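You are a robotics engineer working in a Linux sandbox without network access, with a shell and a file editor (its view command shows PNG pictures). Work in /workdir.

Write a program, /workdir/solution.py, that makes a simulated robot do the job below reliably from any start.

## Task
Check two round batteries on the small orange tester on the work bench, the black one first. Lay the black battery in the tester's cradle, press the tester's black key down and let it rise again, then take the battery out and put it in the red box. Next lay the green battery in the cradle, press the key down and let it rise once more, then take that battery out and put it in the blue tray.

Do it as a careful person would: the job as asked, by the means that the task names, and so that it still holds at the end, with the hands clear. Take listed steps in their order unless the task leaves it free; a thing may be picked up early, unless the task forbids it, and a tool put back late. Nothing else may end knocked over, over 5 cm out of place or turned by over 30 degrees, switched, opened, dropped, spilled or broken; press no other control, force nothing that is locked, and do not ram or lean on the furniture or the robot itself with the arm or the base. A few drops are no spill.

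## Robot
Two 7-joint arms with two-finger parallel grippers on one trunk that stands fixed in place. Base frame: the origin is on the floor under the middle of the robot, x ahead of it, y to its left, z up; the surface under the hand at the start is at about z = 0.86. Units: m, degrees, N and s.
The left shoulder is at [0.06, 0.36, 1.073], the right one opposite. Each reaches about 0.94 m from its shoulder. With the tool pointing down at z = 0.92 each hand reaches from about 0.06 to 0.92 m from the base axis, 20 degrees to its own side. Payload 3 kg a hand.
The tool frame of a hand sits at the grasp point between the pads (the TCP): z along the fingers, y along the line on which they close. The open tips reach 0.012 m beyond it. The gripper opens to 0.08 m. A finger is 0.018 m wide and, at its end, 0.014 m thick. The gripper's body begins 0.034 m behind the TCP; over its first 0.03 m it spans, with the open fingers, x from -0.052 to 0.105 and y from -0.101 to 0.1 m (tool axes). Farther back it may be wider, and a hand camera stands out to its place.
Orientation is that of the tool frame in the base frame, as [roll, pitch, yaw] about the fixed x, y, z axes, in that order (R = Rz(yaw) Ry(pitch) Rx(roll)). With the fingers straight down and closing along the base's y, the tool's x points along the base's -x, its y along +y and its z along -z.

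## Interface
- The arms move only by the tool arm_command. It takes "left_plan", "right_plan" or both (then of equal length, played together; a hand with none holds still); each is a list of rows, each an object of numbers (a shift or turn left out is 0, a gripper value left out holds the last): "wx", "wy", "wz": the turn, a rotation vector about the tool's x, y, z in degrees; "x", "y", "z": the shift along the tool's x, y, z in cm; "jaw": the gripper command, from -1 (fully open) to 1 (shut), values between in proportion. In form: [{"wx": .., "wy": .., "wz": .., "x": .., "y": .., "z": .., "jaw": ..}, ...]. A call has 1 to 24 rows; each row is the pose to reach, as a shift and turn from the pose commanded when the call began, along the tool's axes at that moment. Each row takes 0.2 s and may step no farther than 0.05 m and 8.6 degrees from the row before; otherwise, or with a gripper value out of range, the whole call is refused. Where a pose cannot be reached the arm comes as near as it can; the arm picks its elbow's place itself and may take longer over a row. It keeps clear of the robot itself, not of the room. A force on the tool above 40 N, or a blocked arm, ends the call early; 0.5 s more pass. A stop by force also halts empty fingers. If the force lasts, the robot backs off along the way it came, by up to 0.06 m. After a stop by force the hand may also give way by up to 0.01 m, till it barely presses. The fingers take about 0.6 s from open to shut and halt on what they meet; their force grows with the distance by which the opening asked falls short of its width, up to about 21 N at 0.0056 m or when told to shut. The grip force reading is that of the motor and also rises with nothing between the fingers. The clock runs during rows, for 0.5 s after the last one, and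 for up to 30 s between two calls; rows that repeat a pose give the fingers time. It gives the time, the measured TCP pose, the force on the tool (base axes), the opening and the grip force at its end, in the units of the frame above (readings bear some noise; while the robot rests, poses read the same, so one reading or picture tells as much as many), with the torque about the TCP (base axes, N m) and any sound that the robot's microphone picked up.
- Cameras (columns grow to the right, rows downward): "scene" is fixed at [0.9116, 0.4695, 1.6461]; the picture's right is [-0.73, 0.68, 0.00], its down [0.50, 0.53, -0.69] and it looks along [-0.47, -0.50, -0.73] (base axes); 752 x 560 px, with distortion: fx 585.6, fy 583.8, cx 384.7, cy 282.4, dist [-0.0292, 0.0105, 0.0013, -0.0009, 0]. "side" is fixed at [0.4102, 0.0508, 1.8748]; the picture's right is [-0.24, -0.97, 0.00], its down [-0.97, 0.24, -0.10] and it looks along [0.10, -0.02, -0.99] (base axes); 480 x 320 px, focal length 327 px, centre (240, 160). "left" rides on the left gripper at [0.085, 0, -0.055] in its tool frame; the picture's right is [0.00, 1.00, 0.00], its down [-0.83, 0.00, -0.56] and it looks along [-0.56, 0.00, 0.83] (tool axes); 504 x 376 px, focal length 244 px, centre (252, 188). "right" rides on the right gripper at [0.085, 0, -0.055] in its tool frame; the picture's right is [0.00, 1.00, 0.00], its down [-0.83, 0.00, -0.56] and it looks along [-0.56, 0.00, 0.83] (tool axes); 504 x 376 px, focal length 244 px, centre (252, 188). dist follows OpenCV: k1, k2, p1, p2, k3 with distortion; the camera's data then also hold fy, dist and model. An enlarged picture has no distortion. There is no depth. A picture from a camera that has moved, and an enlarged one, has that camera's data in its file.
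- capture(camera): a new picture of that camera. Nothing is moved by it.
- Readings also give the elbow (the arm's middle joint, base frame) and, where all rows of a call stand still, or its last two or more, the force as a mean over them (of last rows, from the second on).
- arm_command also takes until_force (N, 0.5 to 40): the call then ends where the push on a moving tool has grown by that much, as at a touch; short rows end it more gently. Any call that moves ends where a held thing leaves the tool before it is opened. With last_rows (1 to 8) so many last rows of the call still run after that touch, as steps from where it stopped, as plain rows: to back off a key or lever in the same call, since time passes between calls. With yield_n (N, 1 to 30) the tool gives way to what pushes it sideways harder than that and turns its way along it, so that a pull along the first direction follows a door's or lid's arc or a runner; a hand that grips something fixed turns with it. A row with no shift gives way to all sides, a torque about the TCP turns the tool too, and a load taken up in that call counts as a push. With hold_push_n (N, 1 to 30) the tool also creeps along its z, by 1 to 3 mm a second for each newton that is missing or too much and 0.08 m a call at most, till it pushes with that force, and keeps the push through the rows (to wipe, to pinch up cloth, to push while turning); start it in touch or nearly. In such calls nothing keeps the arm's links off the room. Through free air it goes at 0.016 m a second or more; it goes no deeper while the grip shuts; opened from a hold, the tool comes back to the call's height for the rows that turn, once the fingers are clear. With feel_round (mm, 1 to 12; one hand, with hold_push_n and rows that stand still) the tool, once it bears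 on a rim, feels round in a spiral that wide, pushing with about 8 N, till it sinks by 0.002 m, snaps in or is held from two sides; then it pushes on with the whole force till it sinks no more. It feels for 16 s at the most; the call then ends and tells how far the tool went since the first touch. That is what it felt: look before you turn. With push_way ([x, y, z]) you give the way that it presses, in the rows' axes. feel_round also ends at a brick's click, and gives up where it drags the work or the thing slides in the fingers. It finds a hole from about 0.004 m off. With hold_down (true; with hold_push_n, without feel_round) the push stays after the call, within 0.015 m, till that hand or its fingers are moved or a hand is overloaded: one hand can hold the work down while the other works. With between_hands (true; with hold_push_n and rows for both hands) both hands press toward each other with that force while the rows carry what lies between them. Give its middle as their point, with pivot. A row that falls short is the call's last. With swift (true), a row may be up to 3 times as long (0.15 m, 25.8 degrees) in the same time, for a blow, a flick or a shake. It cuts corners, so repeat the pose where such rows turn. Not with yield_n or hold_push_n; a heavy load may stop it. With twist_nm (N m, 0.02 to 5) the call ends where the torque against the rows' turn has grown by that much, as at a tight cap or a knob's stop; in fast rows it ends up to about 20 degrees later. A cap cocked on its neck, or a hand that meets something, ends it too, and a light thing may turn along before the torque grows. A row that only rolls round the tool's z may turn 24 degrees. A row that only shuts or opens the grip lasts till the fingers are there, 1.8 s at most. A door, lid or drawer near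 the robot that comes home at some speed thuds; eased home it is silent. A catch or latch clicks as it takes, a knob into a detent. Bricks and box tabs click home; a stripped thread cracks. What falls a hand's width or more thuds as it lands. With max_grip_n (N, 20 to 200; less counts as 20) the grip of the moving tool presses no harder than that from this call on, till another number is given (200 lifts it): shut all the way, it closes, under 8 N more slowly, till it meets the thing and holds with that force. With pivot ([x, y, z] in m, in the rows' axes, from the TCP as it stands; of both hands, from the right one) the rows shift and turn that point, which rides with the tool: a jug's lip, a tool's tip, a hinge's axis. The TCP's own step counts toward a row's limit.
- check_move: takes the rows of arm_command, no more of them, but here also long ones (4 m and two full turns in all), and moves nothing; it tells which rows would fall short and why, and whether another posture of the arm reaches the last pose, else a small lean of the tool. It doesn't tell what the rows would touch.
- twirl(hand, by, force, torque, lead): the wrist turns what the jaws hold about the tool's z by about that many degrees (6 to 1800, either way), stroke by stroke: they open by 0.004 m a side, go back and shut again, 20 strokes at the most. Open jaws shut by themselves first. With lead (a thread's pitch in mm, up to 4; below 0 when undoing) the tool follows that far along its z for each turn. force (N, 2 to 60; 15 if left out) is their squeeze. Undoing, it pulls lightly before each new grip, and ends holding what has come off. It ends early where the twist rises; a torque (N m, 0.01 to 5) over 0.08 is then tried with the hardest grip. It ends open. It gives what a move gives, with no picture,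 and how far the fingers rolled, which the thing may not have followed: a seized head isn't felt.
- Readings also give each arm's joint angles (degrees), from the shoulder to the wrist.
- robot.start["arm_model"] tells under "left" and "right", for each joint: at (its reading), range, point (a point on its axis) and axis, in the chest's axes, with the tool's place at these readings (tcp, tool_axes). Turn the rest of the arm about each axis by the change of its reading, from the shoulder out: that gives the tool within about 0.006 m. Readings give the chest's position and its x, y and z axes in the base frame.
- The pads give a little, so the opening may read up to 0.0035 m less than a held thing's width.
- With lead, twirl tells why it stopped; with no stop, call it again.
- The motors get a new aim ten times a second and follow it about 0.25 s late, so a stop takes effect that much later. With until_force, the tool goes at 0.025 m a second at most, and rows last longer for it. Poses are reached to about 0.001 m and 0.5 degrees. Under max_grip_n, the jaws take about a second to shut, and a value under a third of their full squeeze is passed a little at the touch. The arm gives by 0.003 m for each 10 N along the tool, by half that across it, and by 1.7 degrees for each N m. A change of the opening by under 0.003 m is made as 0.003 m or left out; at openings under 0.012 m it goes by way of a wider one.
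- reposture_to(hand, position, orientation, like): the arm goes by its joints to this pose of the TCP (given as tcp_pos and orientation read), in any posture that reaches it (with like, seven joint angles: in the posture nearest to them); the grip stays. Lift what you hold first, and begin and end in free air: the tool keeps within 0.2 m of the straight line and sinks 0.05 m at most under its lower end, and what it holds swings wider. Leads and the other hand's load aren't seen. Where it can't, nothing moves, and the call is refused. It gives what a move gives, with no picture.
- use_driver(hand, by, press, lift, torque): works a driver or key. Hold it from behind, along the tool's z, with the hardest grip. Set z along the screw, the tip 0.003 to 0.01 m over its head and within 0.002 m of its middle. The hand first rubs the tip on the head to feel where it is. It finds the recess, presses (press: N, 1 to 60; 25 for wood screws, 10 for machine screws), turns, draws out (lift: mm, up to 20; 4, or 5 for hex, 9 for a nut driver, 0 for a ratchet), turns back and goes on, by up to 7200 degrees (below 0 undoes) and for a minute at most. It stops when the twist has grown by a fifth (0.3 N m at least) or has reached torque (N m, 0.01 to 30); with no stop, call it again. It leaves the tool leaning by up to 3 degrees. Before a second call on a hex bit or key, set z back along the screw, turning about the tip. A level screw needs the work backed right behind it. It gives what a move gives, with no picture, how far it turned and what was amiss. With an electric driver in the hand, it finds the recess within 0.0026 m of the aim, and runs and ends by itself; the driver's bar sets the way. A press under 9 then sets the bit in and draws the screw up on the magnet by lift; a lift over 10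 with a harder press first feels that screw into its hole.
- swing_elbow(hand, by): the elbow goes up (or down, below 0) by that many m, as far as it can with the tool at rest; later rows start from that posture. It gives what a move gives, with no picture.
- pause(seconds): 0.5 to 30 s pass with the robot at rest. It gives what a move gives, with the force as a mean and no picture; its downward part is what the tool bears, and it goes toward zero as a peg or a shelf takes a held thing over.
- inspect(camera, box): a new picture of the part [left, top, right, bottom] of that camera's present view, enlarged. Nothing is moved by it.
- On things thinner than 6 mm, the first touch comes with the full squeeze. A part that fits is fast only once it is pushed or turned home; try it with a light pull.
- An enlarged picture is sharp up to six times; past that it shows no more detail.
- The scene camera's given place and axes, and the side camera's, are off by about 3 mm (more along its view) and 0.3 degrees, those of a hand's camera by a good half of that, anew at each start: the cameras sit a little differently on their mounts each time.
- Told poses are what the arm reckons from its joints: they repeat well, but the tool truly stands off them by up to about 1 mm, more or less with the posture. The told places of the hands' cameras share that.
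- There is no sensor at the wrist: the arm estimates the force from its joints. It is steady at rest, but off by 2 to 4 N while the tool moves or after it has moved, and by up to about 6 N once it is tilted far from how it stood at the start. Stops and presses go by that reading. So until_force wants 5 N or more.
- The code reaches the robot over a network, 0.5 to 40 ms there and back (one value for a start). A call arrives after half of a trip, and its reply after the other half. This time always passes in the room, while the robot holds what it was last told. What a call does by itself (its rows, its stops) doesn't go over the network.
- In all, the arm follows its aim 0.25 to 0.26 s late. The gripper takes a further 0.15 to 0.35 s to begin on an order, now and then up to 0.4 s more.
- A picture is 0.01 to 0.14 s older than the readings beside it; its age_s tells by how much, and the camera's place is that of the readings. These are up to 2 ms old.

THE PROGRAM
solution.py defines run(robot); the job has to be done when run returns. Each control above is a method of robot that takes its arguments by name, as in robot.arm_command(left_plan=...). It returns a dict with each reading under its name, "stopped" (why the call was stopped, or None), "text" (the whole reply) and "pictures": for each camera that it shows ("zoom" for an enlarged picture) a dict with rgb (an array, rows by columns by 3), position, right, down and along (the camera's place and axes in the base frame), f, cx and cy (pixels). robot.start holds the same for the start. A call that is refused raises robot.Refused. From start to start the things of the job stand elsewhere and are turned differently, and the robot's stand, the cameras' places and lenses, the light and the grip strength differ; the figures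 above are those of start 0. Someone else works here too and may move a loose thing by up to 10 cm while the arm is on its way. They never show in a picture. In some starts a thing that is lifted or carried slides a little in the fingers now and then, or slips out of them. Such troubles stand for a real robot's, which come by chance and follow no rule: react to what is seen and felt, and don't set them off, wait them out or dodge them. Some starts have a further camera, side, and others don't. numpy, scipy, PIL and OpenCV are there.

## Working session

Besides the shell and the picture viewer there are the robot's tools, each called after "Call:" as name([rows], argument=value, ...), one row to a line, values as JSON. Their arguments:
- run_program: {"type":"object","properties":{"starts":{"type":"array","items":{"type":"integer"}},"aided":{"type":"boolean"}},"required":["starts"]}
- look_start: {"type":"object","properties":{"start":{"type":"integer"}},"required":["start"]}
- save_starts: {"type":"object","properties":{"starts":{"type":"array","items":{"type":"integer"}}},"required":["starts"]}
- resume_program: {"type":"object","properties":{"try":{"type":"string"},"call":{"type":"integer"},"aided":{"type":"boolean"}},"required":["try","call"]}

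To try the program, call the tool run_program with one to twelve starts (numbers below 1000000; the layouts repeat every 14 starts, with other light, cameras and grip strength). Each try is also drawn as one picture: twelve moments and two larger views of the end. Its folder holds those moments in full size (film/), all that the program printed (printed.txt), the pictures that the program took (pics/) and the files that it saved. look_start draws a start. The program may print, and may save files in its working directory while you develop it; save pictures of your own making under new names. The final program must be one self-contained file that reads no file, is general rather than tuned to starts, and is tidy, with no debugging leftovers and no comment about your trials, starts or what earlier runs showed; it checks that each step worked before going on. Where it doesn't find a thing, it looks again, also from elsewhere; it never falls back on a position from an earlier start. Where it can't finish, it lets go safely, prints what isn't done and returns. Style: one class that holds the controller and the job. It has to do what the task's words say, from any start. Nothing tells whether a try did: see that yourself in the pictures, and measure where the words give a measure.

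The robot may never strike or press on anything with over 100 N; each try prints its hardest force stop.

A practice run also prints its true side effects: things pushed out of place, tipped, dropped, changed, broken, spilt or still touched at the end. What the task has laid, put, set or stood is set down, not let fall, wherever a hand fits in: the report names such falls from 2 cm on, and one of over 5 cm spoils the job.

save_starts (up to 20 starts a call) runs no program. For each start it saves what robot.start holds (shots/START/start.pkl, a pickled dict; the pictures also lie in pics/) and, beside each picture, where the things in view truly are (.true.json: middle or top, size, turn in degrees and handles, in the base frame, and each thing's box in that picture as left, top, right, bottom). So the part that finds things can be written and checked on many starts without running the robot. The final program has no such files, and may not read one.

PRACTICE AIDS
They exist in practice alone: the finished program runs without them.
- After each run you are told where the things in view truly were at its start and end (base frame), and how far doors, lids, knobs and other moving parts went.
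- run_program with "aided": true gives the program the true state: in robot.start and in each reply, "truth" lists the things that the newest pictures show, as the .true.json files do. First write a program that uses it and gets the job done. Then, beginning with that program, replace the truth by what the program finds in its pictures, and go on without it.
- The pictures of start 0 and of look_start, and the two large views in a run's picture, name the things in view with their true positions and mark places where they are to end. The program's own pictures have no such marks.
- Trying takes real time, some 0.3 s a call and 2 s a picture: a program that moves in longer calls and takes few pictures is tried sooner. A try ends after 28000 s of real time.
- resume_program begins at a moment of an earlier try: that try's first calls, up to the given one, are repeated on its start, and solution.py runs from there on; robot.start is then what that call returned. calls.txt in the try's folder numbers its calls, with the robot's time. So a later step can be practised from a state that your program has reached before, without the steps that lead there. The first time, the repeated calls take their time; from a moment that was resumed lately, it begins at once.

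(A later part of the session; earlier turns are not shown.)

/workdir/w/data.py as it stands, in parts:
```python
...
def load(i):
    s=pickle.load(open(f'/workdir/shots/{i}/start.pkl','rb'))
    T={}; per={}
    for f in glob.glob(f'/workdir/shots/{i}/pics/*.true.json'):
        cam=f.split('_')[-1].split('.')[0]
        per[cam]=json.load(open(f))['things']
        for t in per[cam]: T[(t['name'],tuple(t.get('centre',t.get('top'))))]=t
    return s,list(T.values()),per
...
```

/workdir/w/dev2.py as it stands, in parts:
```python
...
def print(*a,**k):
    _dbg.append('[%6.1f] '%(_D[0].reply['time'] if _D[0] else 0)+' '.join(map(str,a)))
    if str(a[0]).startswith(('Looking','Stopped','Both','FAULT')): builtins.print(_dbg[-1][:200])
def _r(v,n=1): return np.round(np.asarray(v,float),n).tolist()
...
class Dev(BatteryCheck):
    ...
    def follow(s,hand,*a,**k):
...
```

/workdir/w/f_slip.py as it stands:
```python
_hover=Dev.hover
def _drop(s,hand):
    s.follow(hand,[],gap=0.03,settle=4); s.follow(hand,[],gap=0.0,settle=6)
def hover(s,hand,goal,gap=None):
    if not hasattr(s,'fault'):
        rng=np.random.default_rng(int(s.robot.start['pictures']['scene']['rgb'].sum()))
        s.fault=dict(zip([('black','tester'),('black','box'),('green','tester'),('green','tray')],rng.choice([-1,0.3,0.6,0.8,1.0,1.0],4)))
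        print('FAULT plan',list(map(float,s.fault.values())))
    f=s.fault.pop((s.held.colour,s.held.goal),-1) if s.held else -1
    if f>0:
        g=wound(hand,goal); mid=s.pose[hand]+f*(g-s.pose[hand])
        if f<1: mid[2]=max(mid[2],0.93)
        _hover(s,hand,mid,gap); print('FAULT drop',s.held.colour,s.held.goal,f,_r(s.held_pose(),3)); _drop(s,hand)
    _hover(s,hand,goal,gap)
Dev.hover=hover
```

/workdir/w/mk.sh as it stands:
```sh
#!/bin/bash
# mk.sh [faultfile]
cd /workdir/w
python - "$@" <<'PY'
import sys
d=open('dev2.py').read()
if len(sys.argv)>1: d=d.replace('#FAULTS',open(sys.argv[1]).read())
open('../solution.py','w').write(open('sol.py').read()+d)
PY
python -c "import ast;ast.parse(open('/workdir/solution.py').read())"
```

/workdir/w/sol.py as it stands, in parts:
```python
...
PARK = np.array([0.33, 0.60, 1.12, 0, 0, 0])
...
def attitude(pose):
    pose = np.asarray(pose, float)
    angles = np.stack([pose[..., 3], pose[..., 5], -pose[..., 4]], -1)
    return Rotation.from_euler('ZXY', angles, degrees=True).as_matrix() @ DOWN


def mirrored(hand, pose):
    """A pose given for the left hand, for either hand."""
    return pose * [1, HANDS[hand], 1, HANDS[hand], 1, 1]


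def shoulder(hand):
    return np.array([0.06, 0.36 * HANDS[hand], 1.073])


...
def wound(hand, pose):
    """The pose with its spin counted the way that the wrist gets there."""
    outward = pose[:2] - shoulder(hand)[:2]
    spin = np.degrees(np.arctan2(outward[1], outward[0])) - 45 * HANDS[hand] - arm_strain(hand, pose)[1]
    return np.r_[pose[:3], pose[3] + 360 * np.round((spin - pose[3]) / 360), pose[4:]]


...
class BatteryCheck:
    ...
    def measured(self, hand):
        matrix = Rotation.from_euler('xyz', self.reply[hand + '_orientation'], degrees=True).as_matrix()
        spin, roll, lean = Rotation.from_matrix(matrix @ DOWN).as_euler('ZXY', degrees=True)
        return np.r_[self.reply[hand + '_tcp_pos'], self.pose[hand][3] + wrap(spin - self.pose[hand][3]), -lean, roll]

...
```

```bash
cd /workdir && cat runs/022_start63/joints.txt; cat runs/022_start63/dbg.txt | cut -c1-400
```

```text
 198.6 start          right [0.67, -0.02, 1.07, 64.9, -7.9, -0.0] [8.0, 37.0, 33.0, 70.0, -23.0, 86.0, -25.0] [0.3, -0.28, 1.28]
 203.4 start          right [0.33, -0.6, 1.12, 0.0, -0.2, -0.2] [-40.0, -35.0, -1.0, 145.0, -1.0, 70.0, -41.0] [-0.03, -0.29, 1.38]
 204.5 to green       left  [0.34, 0.53, 1.1, -18.8, 1.9, 0.1] [-13.0, -45.0, -16.0, 153.0, -11.0, 70.0, -40.0] [-0.11, 0.34, 1.35]
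 205.7 to green       left  [0.34, 0.46, 1.08, -37.11, 3.9, -0.1] [-5.0, -50.0, -14.0, 160.0, -8.0, 68.0, -48.0] [-0.13, 0.36, 1.34]
 206.8 to green       left  [0.35, 0.39, 1.06, -55.62, 5.7, -0.2] [5.0, -51.0, -13.0, 164.0, -5.0, 64.0, -57.0] [-0.13, 0.39, 1.33]
 208.0 to green       left  [0.36, 0.32, 1.04, -74.39, 7.8, 0.1] [16.0, -48.0, -12.0, 165.0, -2.0, 59.0, -65.0] [-0.11, 0.43, 1.35]
 209.1 to green       left  [0.36, 0.24, 1.02, -92.7, 9.9, 0.0] [28.0, -40.0, -12.0, 164.0, 2.0, 53.0, -75.0] [-0.06, 0.44, 1.37]
 210.3 to green       left  [0.37, 0.17, 1.0, -111.4, 11.7, 0.0] [40.0, -28.0, -14.0, 158.0, 7.0, 48.0, -88.0] [0.01, 0.43, 1.39]
 211.2 down           left  [0.37, 0.17, 0.93, -111.3, 11.8, 0.0] [43.0, -18.0, -16.0, 162.0, 12.0, 34.0, -94.0] [0.06, 0.39, 1.4]
 213.8 down           left  [0.37, 0.17, 0.93, -111.2, 11.7, 0.0] [43.0, -18.0, -16.0, 162.0, 12.0, 35.0, -94.0] [0.06, 0.39, 1.4]
 214.7 out            left  [0.41, 0.15, 0.94, -101.16, 11.9, -0.29] [43.0, -12.0, -16.0, 155.0, 15.0, 34.0, -86.0] [0.08, 0.37, 1.4]
 215.7 out            left  [0.45, 0.13, 0.94, -90.56, 11.8, -0.29] [43.0, -6.0, -14.0, 148.0, 17.0, 33.0, -76.0] [0.11, 0.34, 1.4]
 216.7 out            left  [0.49, 0.11, 0.95, -80.32, 12.0, -0.1] [42.0, -0.0, -14.0, 141.0, 17.0, 33.0, -66.0] [0.13, 0.32, 1.39]
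 217.7 out            left  [0.53, 0.09, 0.96, -69.96, 11.7, -0.29] [42.0, 5.0, -13.0, 133.0, 16.0, 34.0, -54.0] [0.15, 0.3, 1.38]
 218.7 out            left  [0.57, 0.07, 0.96, -59.7, 12.0, 0.0] [43.0, 11.0, -14.0, 125.0, 15.0, 35.0, -42.0] [0.18, 0.28, 1.37]
 219.7 out            left  [0.61, 0.05, 0.97, -49.42, 12.0, -0.1] [44.0, 17.0, -15.0, 115.0, 14.0, 38.0, -30.0] [0.2, 0.26, 1.35]
 220.6 out            left  [0.65, 0.03, 0.98, -39.22, 11.8, -0.1] [44.0, 24.0, -17.0, 105.0, 13.0, 41.0, -18.0] [0.22, 0.24, 1.33]
 221.6 out            left  [0.69, 0.0, 0.99, -28.52, 12.1, -0.1] [45.0, 31.0, -18.0, 93.0, 13.0, 46.0, -7.0] [0.24, 0.22, 1.3]
 222.6 out            left  [0.73, -0.02, 0.99, -18.42, 11.9, -0.1] [44.0, 40.0, -20.0, 77.0, 13.0, 53.0, 5.0] [0.27, 0.2, 1.26]
 223.5 out            left  [0.77, -0.04, 1.0, -8.02, 11.8, -0.1] [41.0, 53.0, -21.0, 54.0, 14.0, 64.0, 17.0] [0.3, 0.18, 1.2]
 224.6 back           left  [0.73, -0.02, 0.99, -18.4, 12.0, 0.0] [46.0, 40.0, -22.0, 77.0, 15.0, 54.0, 4.0] [0.26, 0.19, 1.26]
 225.7 back           left  [0.69, 0.0, 0.99, -28.68, 12.0, 0.1] [46.0, 31.0, -20.0, 93.0, 14.0, 47.0, -7.0] [0.24, 0.21, 1.3]
 226.6 back           left  [0.65, 0.02, 0.98, -39.06, 12.2, 0.2] [46.0, 23.0, -18.0, 105.0, 13.0, 42.0, -18.0] [0.22, 0.24, 1.33]
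 227.6 back           left  [0.61, 0.05, 0.98, -49.48, 11.8, 0.1] [44.0, 16.0, -16.0, 115.0, 13.0, 39.0, -30.0] [0.19, 0.26, 1.35]
 228.5 back           left  [0.57, 0.07, 0.97, -59.44, 11.9, 0.29] [43.0, 10.0, -14.0, 125.0, 14.0, 36.0, -41.0] [0.17, 0.28, 1.37]
 229.4 back           left  [0.53, 0.09, 0.97, -70.26, 12.2, 0.2] [41.0, 4.0, -12.0, 133.0, 15.0, 35.0, -54.0] [0.15, 0.31, 1.38]
 230.5 back           left  [0.49, 0.11, 0.96, -80.2, 12.1, 0.0] [41.0, -2.0, -12.0, 141.0, 16.0, 35.0, -64.0] [0.12, 0.33, 1.39]
 231.4 back           left  [0.45, 0.13, 0.96, -90.76, 12.1, 0.2] [41.0, -8.0, -12.0, 148.0, 16.0, 35.0, -75.0] [0.1, 0.35, 1.4]
 232.4 back           left  [0.41, 0.15, 0.95, -100.92, 12.1, -0.1] [41.0, -15.0, -13.0, 155.0, 14.0, 37.0, -84.0] [0.07, 0.38, 1.4]
 233.3 back           left  [0.37, 0.17, 0.95, -111.16, 12.1, 0.2] [43.0, -22.0, -16.0, 162.0, 10.0, 38.0, -92.0] [0.04, 0.41, 1.4]
 235.2 swing          left  [0.37, 0.17, 0.95, -111.08, 12.1, 0.1] [43.0, -22.0, -16.0, 162.0, 10.0, 38.0, -91.0] [0.04, 0.41, 1.4]
 236.1 out            left  [0.41, 0.15, 0.95, -101.12, 12.0, -0.1] [43.0, -15.0, -16.0, 155.0, 13.0, 37.0, -84.0] [0.07, 0.38, 1.4]
 237.1 out            left  [0.45, 0.13, 0.96, -90.86, 11.9, -0.29] [42.0, -8.0, -14.0, 148.0, 15.0, 36.0, -75.0] [0.1, 0.35, 1.4]
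 238.0 out            left  [0.49, 0.11, 0.96, -80.24, 12.0, -0.2] [42.0, -2.0, -14.0, 140.0, 16.0, 35.0, -64.0] [0.12, 0.33, 1.39]
 238.9 out            left  [0.53, 0.09, 0.97, -69.92, 12.1, -0.1] [42.0, 4.0, -13.0, 133.0, 16.0, 35.0, -53.0] [0.15, 0.31, 1.38]
 239.9 out            left  [0.57, 0.07, 0.97, -59.46, 11.8, -0.29] [42.0, 10.0, -14.0, 124.0, 14.0, 37.0, -41.0] [0.17, 0.28, 1.37]
 240.8 out            left  [0.61, 0.05, 0.98, -49.26, 11.8, -0.29] [43.0, 16.0, -14.0, 115.0, 13.0, 39.0, -30.0] [0.2, 0.26, 1.35]
 241.9 out            left  [0.65, 0.02, 0.98, -39.18, 12.0, 0.1] [44.0, 23.0, -16.0, 105.0, 12.0, 42.0, -18.0] [0.22, 0.24, 1.33]
 242.8 out            left  [0.69, 0.0, 0.99, -28.52, 11.7, -0.1] [46.0, 31.0, -20.0, 92.0, 14.0, 47.0, -7.0] [0.24, 0.21, 1.3]
 243.8 out            left  [0.73, -0.02, 0.99, -18.32, 12.0, -0.1] [45.0, 40.0, -21.0, 77.0, 14.0, 54.0, 4.0] [0.27, 0.2, 1.26]
 244.9 out            left  [0.77, -0.04, 1.0, -8.18, 11.9, 0.1] [42.0, 53.0, -22.0, 54.0, 14.0, 64.0, 16.0] [0.3, 0.18, 1.2]
 245.7 park           left  [0.77, -0.04, 1.03, -8.08, 11.9, 0.1] [41.0, 52.0, -22.0, 50.0, 14.0, 68.0, 17.0] [0.3, 0.19, 1.2]
 251.0 park           left  [0.33, 0.6, 1.12, 0.0, -0.1, -0.2] [16.0, -52.0, -44.0, 142.0, -34.0, 82.0, -10.0] [-0.13, 0.47, 1.31]
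[ 234.2] time: 234.2
left_tcp_pos: [0.3724, 0.1733, 0.9494]
left_orientation: [179.9, 12.1, 68.9]
left_ft_force: [0.4, -2.5, -0.2]
left_torque: [0.27, 0.09, 0.05]
left_finger_gap: 0.0801
left_finger_force: 0.1
left_joint angles: [42.6, -21.8, -16.5, 161.7, 9.6, 38.3, -91.4]
left_elbow: [0.0439, 0.4072, 1.395
```

```bash
cd /workdir && bash w/mk.sh f_slip.py; sed -n 108,131p runs/020_start63/calls.txt | tr '\n' ';'
```

```text
108 191.6 s arm_command;109 191.7 s capture;110 195.2 s arm_command;111 195.3 s capture;112 198.6 s arm_command;113 198.7 s capture;114 201.4 s arm_command;115 201.5 s capture;116 205.8 s arm_command;117 218.2 s arm_command;118 218.2 s inspect;119 219.8 s arm_command;120 219.8 s inspect;121 221.6 s arm_command;122 223.8 s arm_command;123 226.3 s arm_command;124 227.8 s arm_command;125 229.6 s arm_command;126 231.6 s arm_command;127 232.8 s arm_command;128 236.4 s arm_command;129 238.1 s arm_command;130 240.3 s arm_command;131 242.2 s arm_command;
```

Call:
run_program(starts=[63], aided=true)

```text
start 63: the program ran to its end; ended at 395 s after 204 calls; force stops 0; side effects: none; picture: runs/023_start63/film.png
truly, at the start (base frame, m): battery middle [0.621, -0.143, 0.867], turned 94.0 degrees; battery tester cradle top [0.765, -0.042, 0.882], turned -98.0 degrees; battery test button middle [0.765, -0.082, 0.888], slid to -0.0 (shut 0.0, open 0.003); spent battery box middle [0.563, -0.245, 0.882], turned -15.0 degrees; rechargeable battery middle [0.373, 0.177, 0.867], turned -112.0 degrees; battery tray top [0.67, 0.1, 0.863], turned -90.0 degrees; toothbrush middle [0.63, 0.302, 0.867], turned 94.0 degrees; uv steriliser start button middle [0.797, 0.225, 0.934], slid to -0.0 (shut 0.0, open 0.003); rechargeable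 battery middle [0.67, 0.145, 0.87], turned -174.0 degrees; baby soother middle [0.71, 0.235, 0.878], turned 110.0 degrees; rechargeable battery middle [0.67, 0.1, 0.87], turned -177.0 degrees; battery tray middle [0.67, 0.1, 0.868], turned -90.0 degrees; link bracelet middle [0.71, 0.365, 0.865], turned 90.0 degrees; label word dial middle [0.808, -0.204, 0.927], turned to -0.0 degrees (shut -60.0, open 60.0); soap scrap middle [0.66, -0.39, 0.868], turned 98.0 degrees; print button middle [0.8, -0.268, 0.919], slid to -0.0 (shut 0.0, open 0.003)
truly, at the end (base frame, m): battery middle [0.563, -0.245, 0.87], turned 60.0 degrees; battery tester cradle top [0.765, -0.042, 0.882], turned -98.0 degrees; battery test button middle [0.765, -0.082, 0.888], slid to -0.0 (shut 0.0, open 0.003); spent battery box middle [0.563, -0.245, 0.882], turned -15.0 degrees; rechargeable battery middle [0.67, 0.066, 0.87], turned 60.0 degrees; battery tray top [0.67, 0.1, 0.863], turned -90.0 degrees; reading glasses middle [0.65, 0.5, 0.868], turned 98.0 degrees; soap scrap middle [0.66, -0.49, 0.868], turned 82.0 degrees; soap scrap middle [0.66, -0.44, 0.868], turned 90.0 degrees; soap scrap dish middle [0.66, -0.44, 0.867], turned -87.0 degrees; torch switch middle [0.691, -0.76, 0.904], slid to -0.0 (shut 0.0, open 0.012)
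truly, parts that move: battery test button slides from 0 (shut) to 3 (open) mm: -0 at the start, -0 to 3 on the way, -0 at the end; uv steriliser start button slides from 0 (shut) to 3 (open) mm: -0 at the start, -0 to -0 on the way, -0 at the end; label word dial turns from -60 (shut) to 60 (open) degrees: -0 at the start, -0 to -0 on the way, -0 at the end; print button slides from 0 (shut) to 3 (open) mm: -0 at the start, -0 to -0 on the way, -0 at the end; ultrasonic cleaner start button slides from 0 (shut) to 3 (open) mm: -0 at the start, -0 to -0 on the way, -0 at the end; uv steriliser lid turns from 0 (shut) to 105 (open) degrees: -0 at the start, -0 to -0 on the way, -0 at the end; bench inner left top drawer slides from 0 (shut) to 347 (open) mm: 0 at the start, 0 to 0 on the way, 0 at the end; ultrasonic cleaner lid turns from 0 (shut) to 105 (open) degrees: -0 at the start, -0 to -0 on the way, -0 at the end
[  58.0] FAULT plan [1.0, -1.0, 1.0, -1.0]
[  93.2] FAULT drop black tester 1.0 [0.764, -0.042, 0.928, -7.7, 0.3]
[  98.2] Looking again because the black battery is not in the fingers.
[ 252.3] FAULT drop green tester 1.0 [0.764, -0.043, 0.927, -8.1, 0.0]
[ 257.4] Looking again because the green battery is not in the fingers.
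[ 388.0] Both batteries are checked and put away.
```

```bash
cd /workdir; awk '$3=="left"' runs/023_start63/joints.txt | sed -n 20,50p; bash w/mk.sh f_exp3.py 2>/dev/null; cat > w/f_exp3.py <<'EOF'
def _exp(s):
    r=s.reply
    print('FAULT',r['left_joint angles'],r['left_elbow'],_r(s.measured('left'),3))
Dev.run=_exp
EOF
bash w/mk.sh f_exp3.py
```

```text
 131.0 survey1        left  [0.33, 0.6, 1.12, -0.1, -0.1, 0.0] [-20.0, -38.0, -18.0, 145.0, -12.0, 72.0, -31.0] [-0.07, 0.34, 1.37]
 269.7 survey2        left  [0.42, 0.16, 1.14, -19.77, -15.0, -0.1] [3.0, -18.0, 22.0, 124.0, 8.0, 88.0, 2.0] [0.03, 0.33, 1.4]
 272.1 survey2        left  [0.62, 0.26, 1.12, -19.77, -15.0, -0.1] [-3.0, 12.0, 15.0, 94.0, -5.0, 89.0, -7.0] [0.2, 0.34, 1.37]
 274.3 survey2        left  [0.79, 0.23, 1.09, -19.9, -5.1, -0.0] [4.0, 48.0, 13.0, 43.0, -10.0, 95.0, -7.0] [0.35, 0.32, 1.22]
 277.9 survey2        left  [0.81, 0.2, 1.09, -99.89, -4.8, -0.1] [4.0, 50.0, 20.0, 42.0, -20.0, 91.0, -82.0] [0.35, 0.31, 1.22]
 281.5 survey2        left  [0.8, 0.1, 1.09, -180.2, -4.8, 0.0] [7.0, 52.0, 31.0, 41.0, -26.0, 86.0, -153.0] [0.35, 0.28, 1.21]
 284.9 survey2        left  [0.7, -0.04, 1.09, -110.01, -7.9, 0.1] [23.0, 50.0, 24.0, 43.0, -26.0, 92.0, -71.0] [0.31, 0.22, 1.22]
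 287.7 survey2        left  [0.57, -0.02, 1.11, -60.08, -11.9, -0.1] [21.0, 24.0, 22.0, 80.0, -12.0, 89.0, -17.0] [0.23, 0.26, 1.33]
 287.7 survey2        left  [0.57, -0.02, 1.11, -60.08, -11.9, -0.1] [21.0, 24.0, 22.0, 80.0, -12.0, 89.0, -17.0] [0.23, 0.26, 1.33]
 292.5 survey2        left  [0.33, 0.6, 1.12, 0.2, 0.1, 0.0] [-20.0, -37.0, -18.0, 145.0, -11.0, 72.0, -31.0] [-0.07, 0.34, 1.37]
```

Call:
resume_program(try="020_start63", call=116)

```text
start 63: the program ran to its end; ended at 206 s after 0 calls; force stops 0; side effects: none; picture: runs/024_start63/film.png
truly, at the start (base frame, m): battery middle [0.621, -0.143, 0.867], turned 94.0 degrees; battery tester cradle top [0.765, -0.042, 0.882], turned -98.0 degrees; battery test button middle [0.765, -0.082, 0.888], slid to -0.0 (shut 0.0, open 0.003); spent battery box middle [0.563, -0.245, 0.882], turned -15.0 degrees; rechargeable battery middle [0.373, 0.177, 0.867], turned -112.0 degrees; battery tray top [0.67, 0.1, 0.863], turned -90.0 degrees; toothbrush middle [0.63, 0.302, 0.867], turned 94.0 degrees; uv steriliser start button middle [0.797, 0.225, 0.934], slid to -0.0 (shut 0.0, open 0.003); rechargeable battery middle [0.67, 0.145, 0.87], turned -174.0 degrees; baby soother middle [0.71, 0.235, 0.878], turned 110.0 degrees; rechargeable battery middle [0.67, 0.1, 0.87], turned -177.0 degrees; battery tray middle [0.67, 0.1, 0.868], turned -90.0 degrees; link bracelet middle [0.71, 0.365, 0.865], turned 90.0 degrees; label word dial middle [0.808, -0.204, 0.927], turned to -0.0 degrees (shut -60.0, open 60.0); soap scrap middle [0.66, -0.39, 0.868], turned 98.0 degrees; print button middle [0.8, -0.268, 0.919], slid to -0.0 (shut 0.0, open 0.003)
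truly, at the end (base frame, m): battery middle [0.547, -0.247, 0.87], turned 108.0 degrees; battery tester cradle top [0.765, -0.04, 0.882], turned -98.0 degrees; battery test button middle [0.766, -0.08, 0.888], slid to -0.0 (shut 0.0, open 0.003); spent battery box middle [0.563, -0.245, 0.882], turned -15.0 degrees; rechargeable battery middle [0.373, 0.177, 0.867], turned -112.0 degrees; battery tray top [0.67, 0.1, 0.863], turned -90.0 degrees; nine-volt battery middle [0.65, 0.66, 0.868], turned -100.0 degrees; reading glasses middle [0.65, 0.5, 0.868], turned 98.0 degrees; soap scrap middle [0.66, -0.49, 0.868], turned 82.0 degrees; soap scrap middle [0.66, -0.44, 0.868], turned 90.0 degrees; soap scrap dish middle [0.66, -0.44, 0.867], turned -87.0 degrees
truly, parts that move: battery test button slides from 0 (shut) to 3 (open) mm: -0 at the start, -0 to -0 on the way, -0 at the end; uv steriliser start button slides from 0 (shut) to 3 (open) mm: -0 at the start, -0 to -0 on the way, -0 at the end; label word dial turns from -60 (shut) to 60 (open) degrees: -0 at the start, -0 to -0 on the way, -0 at the end; print button slides from 0 (shut) to 3 (open) mm: -0 at the start, -0 to -0 on the way, -0 at the end
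[ 205.8] FAULT [-19.9, -37.5, -18.3, 144.7, -11.6, 71.7, -31.1] [-0.071, 0.34, 1.371] [0.33, 0.6, 1.121, -0.2, -0.0, 0.0]
```

```bash
cd /workdir && python - <<'EOF'
import pickle,sys,numpy as np
sys.path.insert(0,'w')
L=pickle.load(open('runs/020_start63/log.pkl','rb'))
for e in L[-3:]: print(e['tag'],e['hand'],np.round(e['pose'],3),e['time'])
EOF
cat > w/f_exp2.py <<'EOF'
def _exp(s):
    h='left'
    def go(p,n=6):
        p=wound(h,np.array(p,float))
        for q in np.linspace(s.pose[h],p,n+1)[1:]: s.follow(h,[q])
    s.tag='start'; s.follow(h,[],settle=1)
    s.tag='to green'; go([0.371,0.173,0.924,248.5,12,0],1)
    s.tag='down'; go([0.371,0.173,0.89,248.5,12,0],1)
    s.tag='out'; go([0.607,0.048,0.93,-49.6,12,0],8)
Dev.run=_exp
EOF
bash w/mk.sh f_exp2.py
```

```text
survey1 right [  0.5    -0.06    1.09   15.121 -11.9    -0.098] 201.4
battery_green left [   0.318    0.162    0.934 -112.242   12.1     -0.196] 218.2
battery_green left [   0.372    0.174    0.924 -112.242   12.1     -0.196] 219.8
```

Call:
resume_program(try="020_start63", call=117)

```text
start 63: the program ran to its end; ended at 229 s after 11 calls; force stops 0; side effects: none; picture: runs/025_start63/film.png
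truly, at the start (base frame, m): battery middle [0.621, -0.143, 0.867], turned 94.0 degrees; battery tester cradle top [0.765, -0.042, 0.882], turned -98.0 degrees; battery test button middle [0.765, -0.082, 0.888], slid to -0.0 (shut 0.0, open 0.003); spent battery box middle [0.563, -0.245, 0.882], turned -15.0 degrees; rechargeable battery middle [0.373, 0.177, 0.867], turned -112.0 degrees; battery tray top [0.67, 0.1, 0.863], turned -90.0 degrees; toothbrush middle [0.63, 0.302, 0.867], turned 94.0 degrees; uv steriliser start button middle [0.797, 0.225, 0.934], slid to -0.0 (shut 0.0, open 0.003); rechargeable battery middle [0.67, 0.145, 0.87], turned -174.0 degrees; baby soother middle [0.71, 0.235, 0.878], turned 110.0 degrees; rechargeable battery middle [0.67, 0.1, 0.87], turned -177.0 degrees; battery tray middle [0.67, 0.1, 0.868], turned -90.0 degrees; link bracelet middle [0.71, 0.365, 0.865], turned 90.0 degrees; label word dial middle [0.808, -0.204, 0.927], turned to -0.0 degrees (shut -60.0, open 60.0); soap scrap middle [0.66, -0.39, 0.868], turned 98.0 degrees; print button middle [0.8, -0.268, 0.919], slid to -0.0 (shut 0.0, open 0.003)
truly, at the end (base frame, m): battery middle [0.547, -0.247, 0.87], turned 108.0 degrees; battery tester cradle top [0.765, -0.04, 0.882], turned -98.0 degrees; battery test button middle [0.766, -0.08, 0.888], slid to -0.0 (shut 0.0, open 0.003); spent battery box middle [0.563, -0.245, 0.882], turned -15.0 degrees; rechargeable battery middle [0.373, 0.177, 0.867], turned -112.0 degrees; battery tray top [0.67, 0.1, 0.863], turned -90.0 degrees; rechargeable battery middle [0.67, 0.1, 0.87], turned -177.0 degrees; battery tray middle [0.67, 0.1, 0.868], turned -90.0 degrees; rechargeable battery middle [0.67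, 0.145, 0.87], turned -174.0 degrees; battery tester middle [0.751, -0.058, 0.875], turned -98.0 degrees; baby soother middle [0.71, 0.235, 0.878], turned 110.0 degrees; battery charger middle [0.85, 0.085, 0.876], turned -90.0 degrees; uv steriliser start button middle [0.797, 0.225, 0.934], slid to -0.0 (shut 0.0, open 0.003); toothbrush middle [0.63, 0.302, 0.867], turned 94.0 degrees; label word dial middle [0.808, -0.204, 0.927], turned to -0.0 degrees (shut -60.0, open 60.0); bench inner right top drawer middle [0.525, -0.19, 0.706], slid to 0.0 (shut 0.0, open 0.347)
truly, parts that move: battery test button slides from 0 (shut) to 3 (open) mm: -0 at the start, -0 to -0 on the way, -0 at the end; uv steriliser start button slides from 0 (shut) to 3 (open) mm: -0 at the start, -0 to -0 on the way, -0 at the end; label word dial turns from -60 (shut) to 60 (open) degrees: -0 at the start, -0 to -0 on the way, -0 at the end; print button slides from 0 (shut) to 3 (open) mm: -0 at the start, -0 to -0 on the way, -0 at the end; bench inner left top drawer slides from 0 (shut) to 347 (open) mm: 0 at the start, 0 to 0 on the way, 0 at the end; bench inner left second drawer slides from 0 (shut) to 347 (open) mm: 0 at the start, 0 to 0 on the way, 0 at the end; bench inner right top drawer slides from 0 (shut) to 347 (open) mm: 0 at the start, 0 to 0 on the way, 0 at the end
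```

```bash
cd /workdir && cat runs/025_start63/joints.txt; sed -n 1,60p /dev/null; python - <<'EOF'
import pickle
s=pickle.load(open('shots/63/start.pkl','rb'))
print([k for k in s.keys()])
EOF
```

```text
 219.5 start          left  [0.32, 0.16, 0.93, -112.24, 12.1, -0.2] [74.0, -36.0, -50.0, 169.0, -24.0, 38.0, -63.0] [0.08, 0.52, 1.36]
 220.6 to green       left  [0.37, 0.17, 0.92, -111.3, 11.8, 0.0] [79.0, -29.0, -59.0, 162.0, -22.0, 35.0, -70.0] [0.11, 0.49, 1.37]
 221.3 down           left  [0.37, 0.17, 0.89, -111.3, 11.8, 0.0] [86.0, -22.0, -67.0, 163.0, -18.0, 27.0, -74.0] [0.13, 0.45, 1.38]
 222.3 out            left  [0.4, 0.16, 0.9, -103.64, 11.8, 0.29] [93.0, -17.0, -70.0, 159.0, -11.0, 26.0, -70.0] [0.14, 0.42, 1.38]
 223.2 out            left  [0.43, 0.14, 0.9, -95.88, 11.8, 0.1] [102.0, -12.0, -77.0, 154.0, -2.0, 25.0, -69.0] [0.15, 0.39, 1.39]
 224.2 out            left  [0.46, 0.13, 0.91, -88.14, 12.1, 0.29] [122.0, -8.0, -94.0, 148.0, 5.0, 25.0, -66.0] [0.16, 0.36, 1.38]
 225.1 out            left  [0.49, 0.11, 0.91, -80.46, 12.0, 0.2] [139.0, -12.0, -112.0, 143.0, -3.0, 25.0, -52.0] [0.18, 0.36, 1.38]
 226.1 out            left  [0.52, 0.09, 0.92, -72.68, 11.8, 0.1] [148.0, -16.0, -120.0, 137.0, -11.0, 27.0, -38.0] [0.21, 0.37, 1.36]
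 227.0 out            left  [0.55, 0.08, 0.92, -64.94, 11.8, 0.29] [151.0, -22.0, -123.0, 130.0, -22.0, 30.0, -22.0] [0.23, 0.38, 1.35]
 228.0 out            left  [0.58, 0.06, 0.93, -57.16, 11.7, 0.2] [154.0, -28.0, -124.0, 123.0, -30.0, 34.0, -8.0] [0.26, 0.38, 1.33]
 228.9 out            left  [0.61, 0.05, 0.93, -49.56, 12.0, 0.2] [156.0, -33.0, -124.0, 116.0, -38.0, 38.0, 4.0] [0.28, 0.38, 1.31]
['stopped', 'text', 'time', 'left_tcp_pos', 'left_orientation', 'left_ft_force', 'left_torque', 'left_finger_gap', 'left_finger_force', 'left_joint angles', 'left_elbow', 'right_tcp_pos', 'right_orientation', 'right_ft_force', 'right_torque', 'right_finger_gap', 'right_finger_force', 'right_joint angles', 'right_elbow', 'chest position', 'chest axes', 'pictures', 'arm_model']
```

```bash
cd /workdir && python - <<'EOF'
import re,numpy as np
R=[]
for l in open('runs/023_start63/joints.txt'):
    a=re.findall(r'\[([^\]]*)\]',l); R.append(eval(a[1]))
R=np.array(R); print(R.min(0),R.max(0))
EOF
cat > w/f_exp2.py <<'EOF'
def _exp(s):
    h='left'
    def go(p,n=6):
        p=wound(h,np.array(p,float))
        for q in np.linspace(s.pose[h],p,n+1)[1:]: s.follow(h,[q])
    s.tag='start'; s.follow(h,[],settle=1)
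    s.tag='to green'; go([0.371,0.173,0.924,248.5,12,0],1)
    s.tag='swing'; s.reply=s.robot.swing_elbow(hand=h,by=0.25); print(s.reply['text'][-300:]); s.follow(h,[],settle=1)
    s.tag='out'; go([0.77,-0.04,0.94,-8,12,0],8)
    s.tag='swing'; s.reply=s.robot.swing_elbow(hand=h,by=0.25); print(s.reply['text'][-300:]); s.follow(h,[],settle=1)
    s.tag='back'; go([0.318,0.162,0.934,248.5,12,0],1)
    s.follow(h,[],settle=20)
    s.tag='out'; go([0.77,-0.04,0.94,-8,12,0],8)
Dev.run=_exp
EOF
bash w/mk.sh f_exp2.py
```

```text
[ -40.  -48.  -40.   41.  -37.   34. -153.] [ 54.  55.  44. 145.  18.  95.  41.]
```

Call:
resume_program(try="020_start63", call=117)

```text
start 63: the program ran to its end; ended at 249 s after 24 calls; force stops 0; side effects: none; picture: runs/026_start63/film.png
truly, at the start (base frame, m): battery middle [0.621, -0.143, 0.867], turned 94.0 degrees; battery tester cradle top [0.765, -0.042, 0.882], turned -98.0 degrees; battery test button middle [0.765, -0.082, 0.888], slid to -0.0 (shut 0.0, open 0.003); spent battery box middle [0.563, -0.245, 0.882], turned -15.0 degrees; rechargeable battery middle [0.373, 0.177, 0.867], turned -112.0 degrees; battery tray top [0.67, 0.1, 0.863], turned -90.0 degrees; toothbrush middle [0.63, 0.302, 0.867], turned 94.0 degrees; uv steriliser start button middle [0.797, 0.225, 0.934], slid to -0.0 (shut 0.0, open 0.003); rechargeable battery middle [0.67, 0.145, 0.87], turned -174.0 degrees; baby soother middle [0.71, 0.235, 0.878], turned 110.0 degrees; rechargeable battery middle [0.67, 0.1, 0.87], turned -177.0 degrees; battery tray middle [0.67, 0.1, 0.868], turned -90.0 degrees; link bracelet middle [0.71, 0.365, 0.865], turned 90.0 degrees; label word dial middle [0.808, -0.204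, 0.927], turned to -0.0 degrees (shut -60.0, open 60.0); soap scrap middle [0.66, -0.39, 0.868], turned 98.0 degrees; print button middle [0.8, -0.268, 0.919], slid to -0.0 (shut 0.0, open 0.003)
truly, at the end (base frame, m): battery middle [0.547, -0.247, 0.87], turned 108.0 degrees; battery tester cradle top [0.765, -0.04, 0.882], turned -98.0 degrees; battery test button middle [0.766, -0.08, 0.888], slid to -0.0 (shut 0.0, open 0.003); spent battery box middle [0.563, -0.245, 0.882], turned -15.0 degrees; rechargeable battery middle [0.373, 0.177, 0.867], turned -112.0 degrees; battery tray top [0.67, 0.1, 0.863], turned -90.0 degrees; battery tester middle [0.751, -0.058, 0.875], turned -98.0 degrees; battery charger middle [0.85, 0.085, 0.876], turned -90.0 degrees; label word dial middle [0.808, -0.204, 0.927], turned to -0.0 degrees (shut -60.0, open 60.0); rechargeable battery middle [0.67, 0.1, 0.87], turned -177.0 degrees; battery tray middle [0.67, 0.1, 0.868], turned -90.0 degrees; label printer middle [0.86, -0.217, 0.889], turned -90.0 degrees; rechargeable battery middle [0.67, 0.145, 0.87], turned -174.0 degrees; label printer lid middle [0.898, -0.23, 0.923], turned to -0.0 degrees (shut 0.0, open 105.0); print button middle [0.8, -0.268, 0.919], slid to -0.0 (shut 0.0, open 0.003); uv steriliser start button middle [0.797, 0.225, 0.934], slid to -0.0 (shut 0.0, open 0.003)
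truly, parts that move: battery test button slides from 0 (shut) to 3 (open) mm: -0 at the start, -0 to -0 on the way, -0 at the end; uv steriliser start button slides from 0 (shut) to 3 (open) mm: -0 at the start, -0 to -0 on the way, -0 at the end; label word dial turns from -60 (shut) to 60 (open) degrees: -0 at the start, -0 to -0 on the way, -0 at the end; print button slides from 0 (shut) to 3 (open) mm: -0 at the start, -0 to -0 on the way, -0 at the end; bench inner left top drawer slides from 0 (shut) to 347 (open) mm: 0 at the start, 0 to 0 on the way, 0 at the end; bench inner right top drawer slides from 0 (shut) to 347 (open) mm: 0 at the start, 0 to 0 on the way, 0 at the end; label printer lid turns from 0 (shut) to 105 (open) degrees: -0 at the start, -0 to -0 on the way, -0 at the end
```

```bash
cd /workdir && cat runs/026_start63/joints.txt; cat runs/026_start63/dbg.txt | cut -c1-300; cat > w/f_exp2.py <<'EOF'
def _exp(s):
    h='left'
    s.tag='start'; s.follow(h,[],settle=1)
    p=s.pose[h]; inward=shoulder(h)[:2]-p[:2]
    s.tag='inward'
    try: s.follow(h,[p+np.r_[0.25*inward,1.1-p[2],0,0,0]])
    except RuntimeError as e: print('FAULT',e)
    s.tag='reposture'
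    pose=mirrored(h,PARK)
    s.reply=s.robot.reposture_to(hand=h,position=pose[:3].tolist(),orientation=Rotation.from_matrix(attitude(pose)).as_euler('xyz',degrees=True).tolist(),like=[-30,-35,0,145,0,70,-35])
    print(s.reply['text'][-400:]); s.pose[h]=wound(h,s.measured(h)); s.follow(h,[],settle=1)
Dev.run=_exp
EOF
bash w/mk.sh f_exp2.py
```

```text
 219.5 start          left  [0.32, 0.16, 0.93, -112.24, 12.1, -0.2] [74.0, -36.0, -50.0, 169.0, -24.0, 38.0, -63.0] [0.08, 0.52, 1.36]
 220.6 to green       left  [0.37, 0.17, 0.92, -111.32, 11.8, -0.1] [79.0, -29.0, -59.0, 162.0, -22.0, 35.0, -70.0] [0.11, 0.48, 1.37]
 222.8 swing          left  [0.37, 0.17, 0.92, -111.28, 11.7, 0.1] [52.0, -19.0, -27.0, 163.0, 6.0, 33.0, -90.0] [0.07, 0.41, 1.4]
 223.8 out            left  [0.42, 0.15, 0.93, -98.34, 11.8, 0.29] [54.0, -10.0, -26.0, 154.0, 13.0, 30.0, -82.0] [0.1, 0.37, 1.4]
 224.7 out            left  [0.47, 0.12, 0.93, -85.3, 11.7, 0.0] [55.0, -1.0, -26.0, 145.0, 19.0, 30.0, -72.0] [0.13, 0.32, 1.39]
 225.7 out            left  [0.52, 0.09, 0.93, -72.94, 11.9, 0.29] [54.0, 7.0, -25.0, 136.0, 22.0, 30.0, -61.0] [0.15, 0.29, 1.38]
 226.6 out            left  [0.57, 0.07, 0.93, -59.46, 11.9, 0.2] [54.0, 15.0, -25.0, 125.0, 23.0, 32.0, -47.0] [0.18, 0.25, 1.36]
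 227.7 out            left  [0.62, 0.04, 0.94, -46.86, 12.0, 0.2] [57.0, 24.0, -28.0, 114.0, 25.0, 36.0, -35.0] [0.2, 0.22, 1.33]
 228.8 out            left  [0.67, 0.01, 0.94, -33.76, 12.1, 0.2] [56.0, 33.0, -30.0, 100.0, 25.0, 40.0, -20.0] [0.22, 0.19, 1.3]
 229.8 out            left  [0.72, -0.01, 0.94, -20.94, 11.9, 0.29] [54.0, 44.0, -32.0, 83.0, 26.0, 48.0, -4.0] [0.25, 0.17, 1.25]
 230.8 out            left  [0.77, -0.04, 0.94, -7.8, 12.0, 0.0] [48.0, 58.0, -32.0, 58.0, 26.0, 59.0, 13.0] [0.3, 0.16, 1.18]
 233.0 swing          left  [0.77, -0.04, 0.94, -7.98, 12.3, 0.1] [31.0, 53.0, -2.0, 60.0, -4.0, 56.0, 24.0] [0.32, 0.2, 1.2]
 236.7 back           left  [0.32, 0.16, 0.93, -111.3, 11.9, 0.49] [22.0, -28.0, 15.0, 169.0, 30.0, 38.0, -100.0] [-0.02, 0.37, 1.39]
 241.2 back           left  [0.32, 0.16, 0.93, -111.36, 11.9, 0.2] [22.0, -27.0, 15.0, 169.0, 30.0, 39.0, -100.0] [-0.02, 0.37, 1.39]
 242.2 out            left  [0.37, 0.14, 0.93, -98.62, 11.7, -0.1] [17.0, -16.0, 18.0, 160.0, 28.0, 34.0, -88.0] [0.04, 0.34, 1.4]
 243.1 out            left  [0.43, 0.11, 0.94, -85.64, 11.8, 0.29] [13.0, -7.0, 20.0, 151.0, 23.0, 30.0, -72.0] [0.09, 0.32, 1.4]
 244.1 out            left  [0.49, 0.09, 0.94, -72.54, 12.0, -0.2] [12.0, 2.0, 20.0, 141.0, 15.0, 29.0, -53.0] [0.14, 0.31, 1.39]
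 245.0 out            left  [0.54, 0.06, 0.94, -59.62, 11.8, -0.1] [14.0, 11.0, 17.0, 130.0, 5.0, 29.0, -34.0] [0.19, 0.3, 1.37]
 246.1 out            left  [0.6, 0.04, 0.94, -46.86, 12.0, 0.2] [18.0, 19.0, 13.0, 118.0, -1.0, 32.0, -16.0] [0.22, 0.29, 1.35]
 247.1 out            left  [0.66, 0.01, 0.94, -33.78, 12.2, 0.1] [23.0, 28.0, 8.0, 104.0, -5.0, 37.0, -1.0] [0.26, 0.26, 1.31]
 248.0 out            left  [0.71, -0.02, 0.94, -20.8, 12.0, 0.0] [28.0, 38.0, 3.0, 86.0, -6.0, 44.0, 13.0] [0.29, 0.24, 1.27]
 249.1 out            left  [0.77, -0.04, 0.94, -8.02, 12.3, -0.1] [30.0, 53.0, -0.0, 60.0, -5.0, 56.0, 25.0] [0.32, 0.21, 1.2]
[ 222.1] right_torque: [-0.13, -0.27, 0.07]
right_finger_gap: 0.0798
right_finger_force: 0.1
right_joint angles: [-27.5, -36.4, -11.9, 145.0, -7.4, 70.9, -34.8]
right_elbow: [-0.0561, -0.319, 1.3752]
chest position: [0.0, -0.0002, 1.0729]
chest axes: [[1.0, 0.0, 0.0], [0.0, 1.0, 0.0002], [0.0, -0.0002, 1.0]]
[ 232.3] rque: [0.07, -0.25, -0.07]
right_finger_gap: 0.0798
right_finger_force: 0.1
right_joint angles: [-27.5, -36.4, -11.9, 145.0, -7.4, 70.9, -34.8]
right_elbow: [-0.0559, -0.319, 1.375]
chest position: [0.0001, 0.0001, 1.0729]
chest axes: [[1.0, 0.0, -0.0001], [0.0, 1.0, -0.0001], [0.0001, 0.0001, 1.0]]
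```

Call:
resume_program(try="020_start63", call=131)

```text
start 63: the program ran to its end; ended at 252 s after 4 calls; force stops 0; side effects: none; picture: runs/027_start63/film.png
truly, at the start (base frame, m): battery middle [0.621, -0.143, 0.867], turned 94.0 degrees; battery tester cradle top [0.765, -0.042, 0.882], turned -98.0 degrees; battery test button middle [0.765, -0.082, 0.888], slid to -0.0 (shut 0.0, open 0.003); spent battery box middle [0.563, -0.245, 0.882], turned -15.0 degrees; rechargeable battery middle [0.373, 0.177, 0.867], turned -112.0 degrees; battery tray top [0.67, 0.1, 0.863], turned -90.0 degrees; toothbrush middle [0.63, 0.302, 0.867], turned 94.0 degrees; uv steriliser start button middle [0.797, 0.225, 0.934], slid to -0.0 (shut 0.0, open 0.003); rechargeable battery middle [0.67, 0.145, 0.87], turned -174.0 degrees; baby soother middle [0.71, 0.235, 0.878], turned 110.0 degrees; rechargeable battery middle [0.67, 0.1, 0.87], turned -177.0 degrees; battery tray middle [0.67, 0.1, 0.868], turned -90.0 degrees; link bracelet middle [0.71, 0.365, 0.865], turned 90.0 degrees; label word dial middle [0.808, -0.204, 0.927], turned to -0.0 degrees (shut -60.0, open 60.0); soap scrap middle [0.66, -0.39, 0.868], turned 98.0 degrees; print button middle [0.8, -0.268, 0.919], slid to -0.0 (shut 0.0, open 0.003)
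truly, at the end (base frame, m): battery middle [0.547, -0.247, 0.87], turned 108.0 degrees; battery tester cradle top [0.765, -0.04, 0.882], turned -98.0 degrees; battery test button middle [0.766, -0.08, 0.888], slid to -0.0 (shut 0.0, open 0.003); spent battery box middle [0.563, -0.245, 0.882], turned -15.0 degrees; rechargeable battery middle [0.589, 0.034, 0.867], turned -55.0 degrees; battery tray top [0.67, 0.1, 0.863], turned -90.0 degrees; reading glasses middle [0.65, 0.5, 0.868], turned 98.0 degrees; soap scrap middle [0.66, -0.49, 0.868], turned 82.0 degrees; soap scrap middle [0.66, -0.44, 0.868], turned 90.0 degrees; soap scrap dish middle [0.66, -0.44, 0.867], turned -87.0 degrees
truly, parts that move: battery test button slides from 0 (shut) to 3 (open) mm: -0 at the start, -0 to -0 on the way, -0 at the end; uv steriliser start button slides from 0 (shut) to 3 (open) mm: -0 at the start, -0 to -0 on the way, -0 at the end; label word dial turns from -60 (shut) to 60 (open) degrees: -0 at the start, -0 to -0 on the way, -0 at the end; print button slides from 0 (shut) to 3 (open) mm: -0 at the start, -0 to -0 on the way, -0 at the end
```

```bash
cd /workdir && cat runs/027_start63/joints.txt; cat runs/027_start63/dbg.txt | cut -c1-300 | head; cat runs/027_start63/calls.txt | tail -5
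```

```text
 243.7 start          left  [0.73, -0.02, 0.93, -19.66, 12.0, 0.2] [164.0, -84.0, -90.0, 77.0, -92.0, 82.0, 42.0] [0.38, 0.37, 1.11]
 245.7 inward         left  [0.56, 0.08, 1.1, -19.66, 12.1, 0.2] [136.0, -75.0, -69.0, 114.0, -78.0, 95.0, 54.0] [0.33, 0.51, 1.18]
 252.0 reposture      left  [0.33, 0.6, 1.12, -0.2, 0.0, 0.3] [-36.0, -36.0, -5.0, 145.0, -3.0, 70.0, -39.0] [-0.04, 0.3, 1.38]
[ 243.7]    ELBOW [0.385, 0.3691, 1.107] start
[ 251.2] ight_tcp_pos: [0.3303, -0.5992, 1.1202]
right_orientation: [-179.9, 0.1, -179.9]
right_ft_force: [-1.7, 0.4, 0.5]
right_torque: [0.02, -0.2, -0.03]
right_finger_gap: 0.0798
right_finger_force: 0.2
right_joint angles: [-27.5, -36.4, -11.9, 145.0, -7.4, 70.8, -34.8]
right_elbow: [-0.056, -0.319, 1.375]
chest position: [0.0, 0.0, 1.0729]
131 242.2 s arm_command
132 243.7 s arm_command
133 245.7 s arm_command
134 251.2 s reposture_to
135 252.0 s arm_command
```

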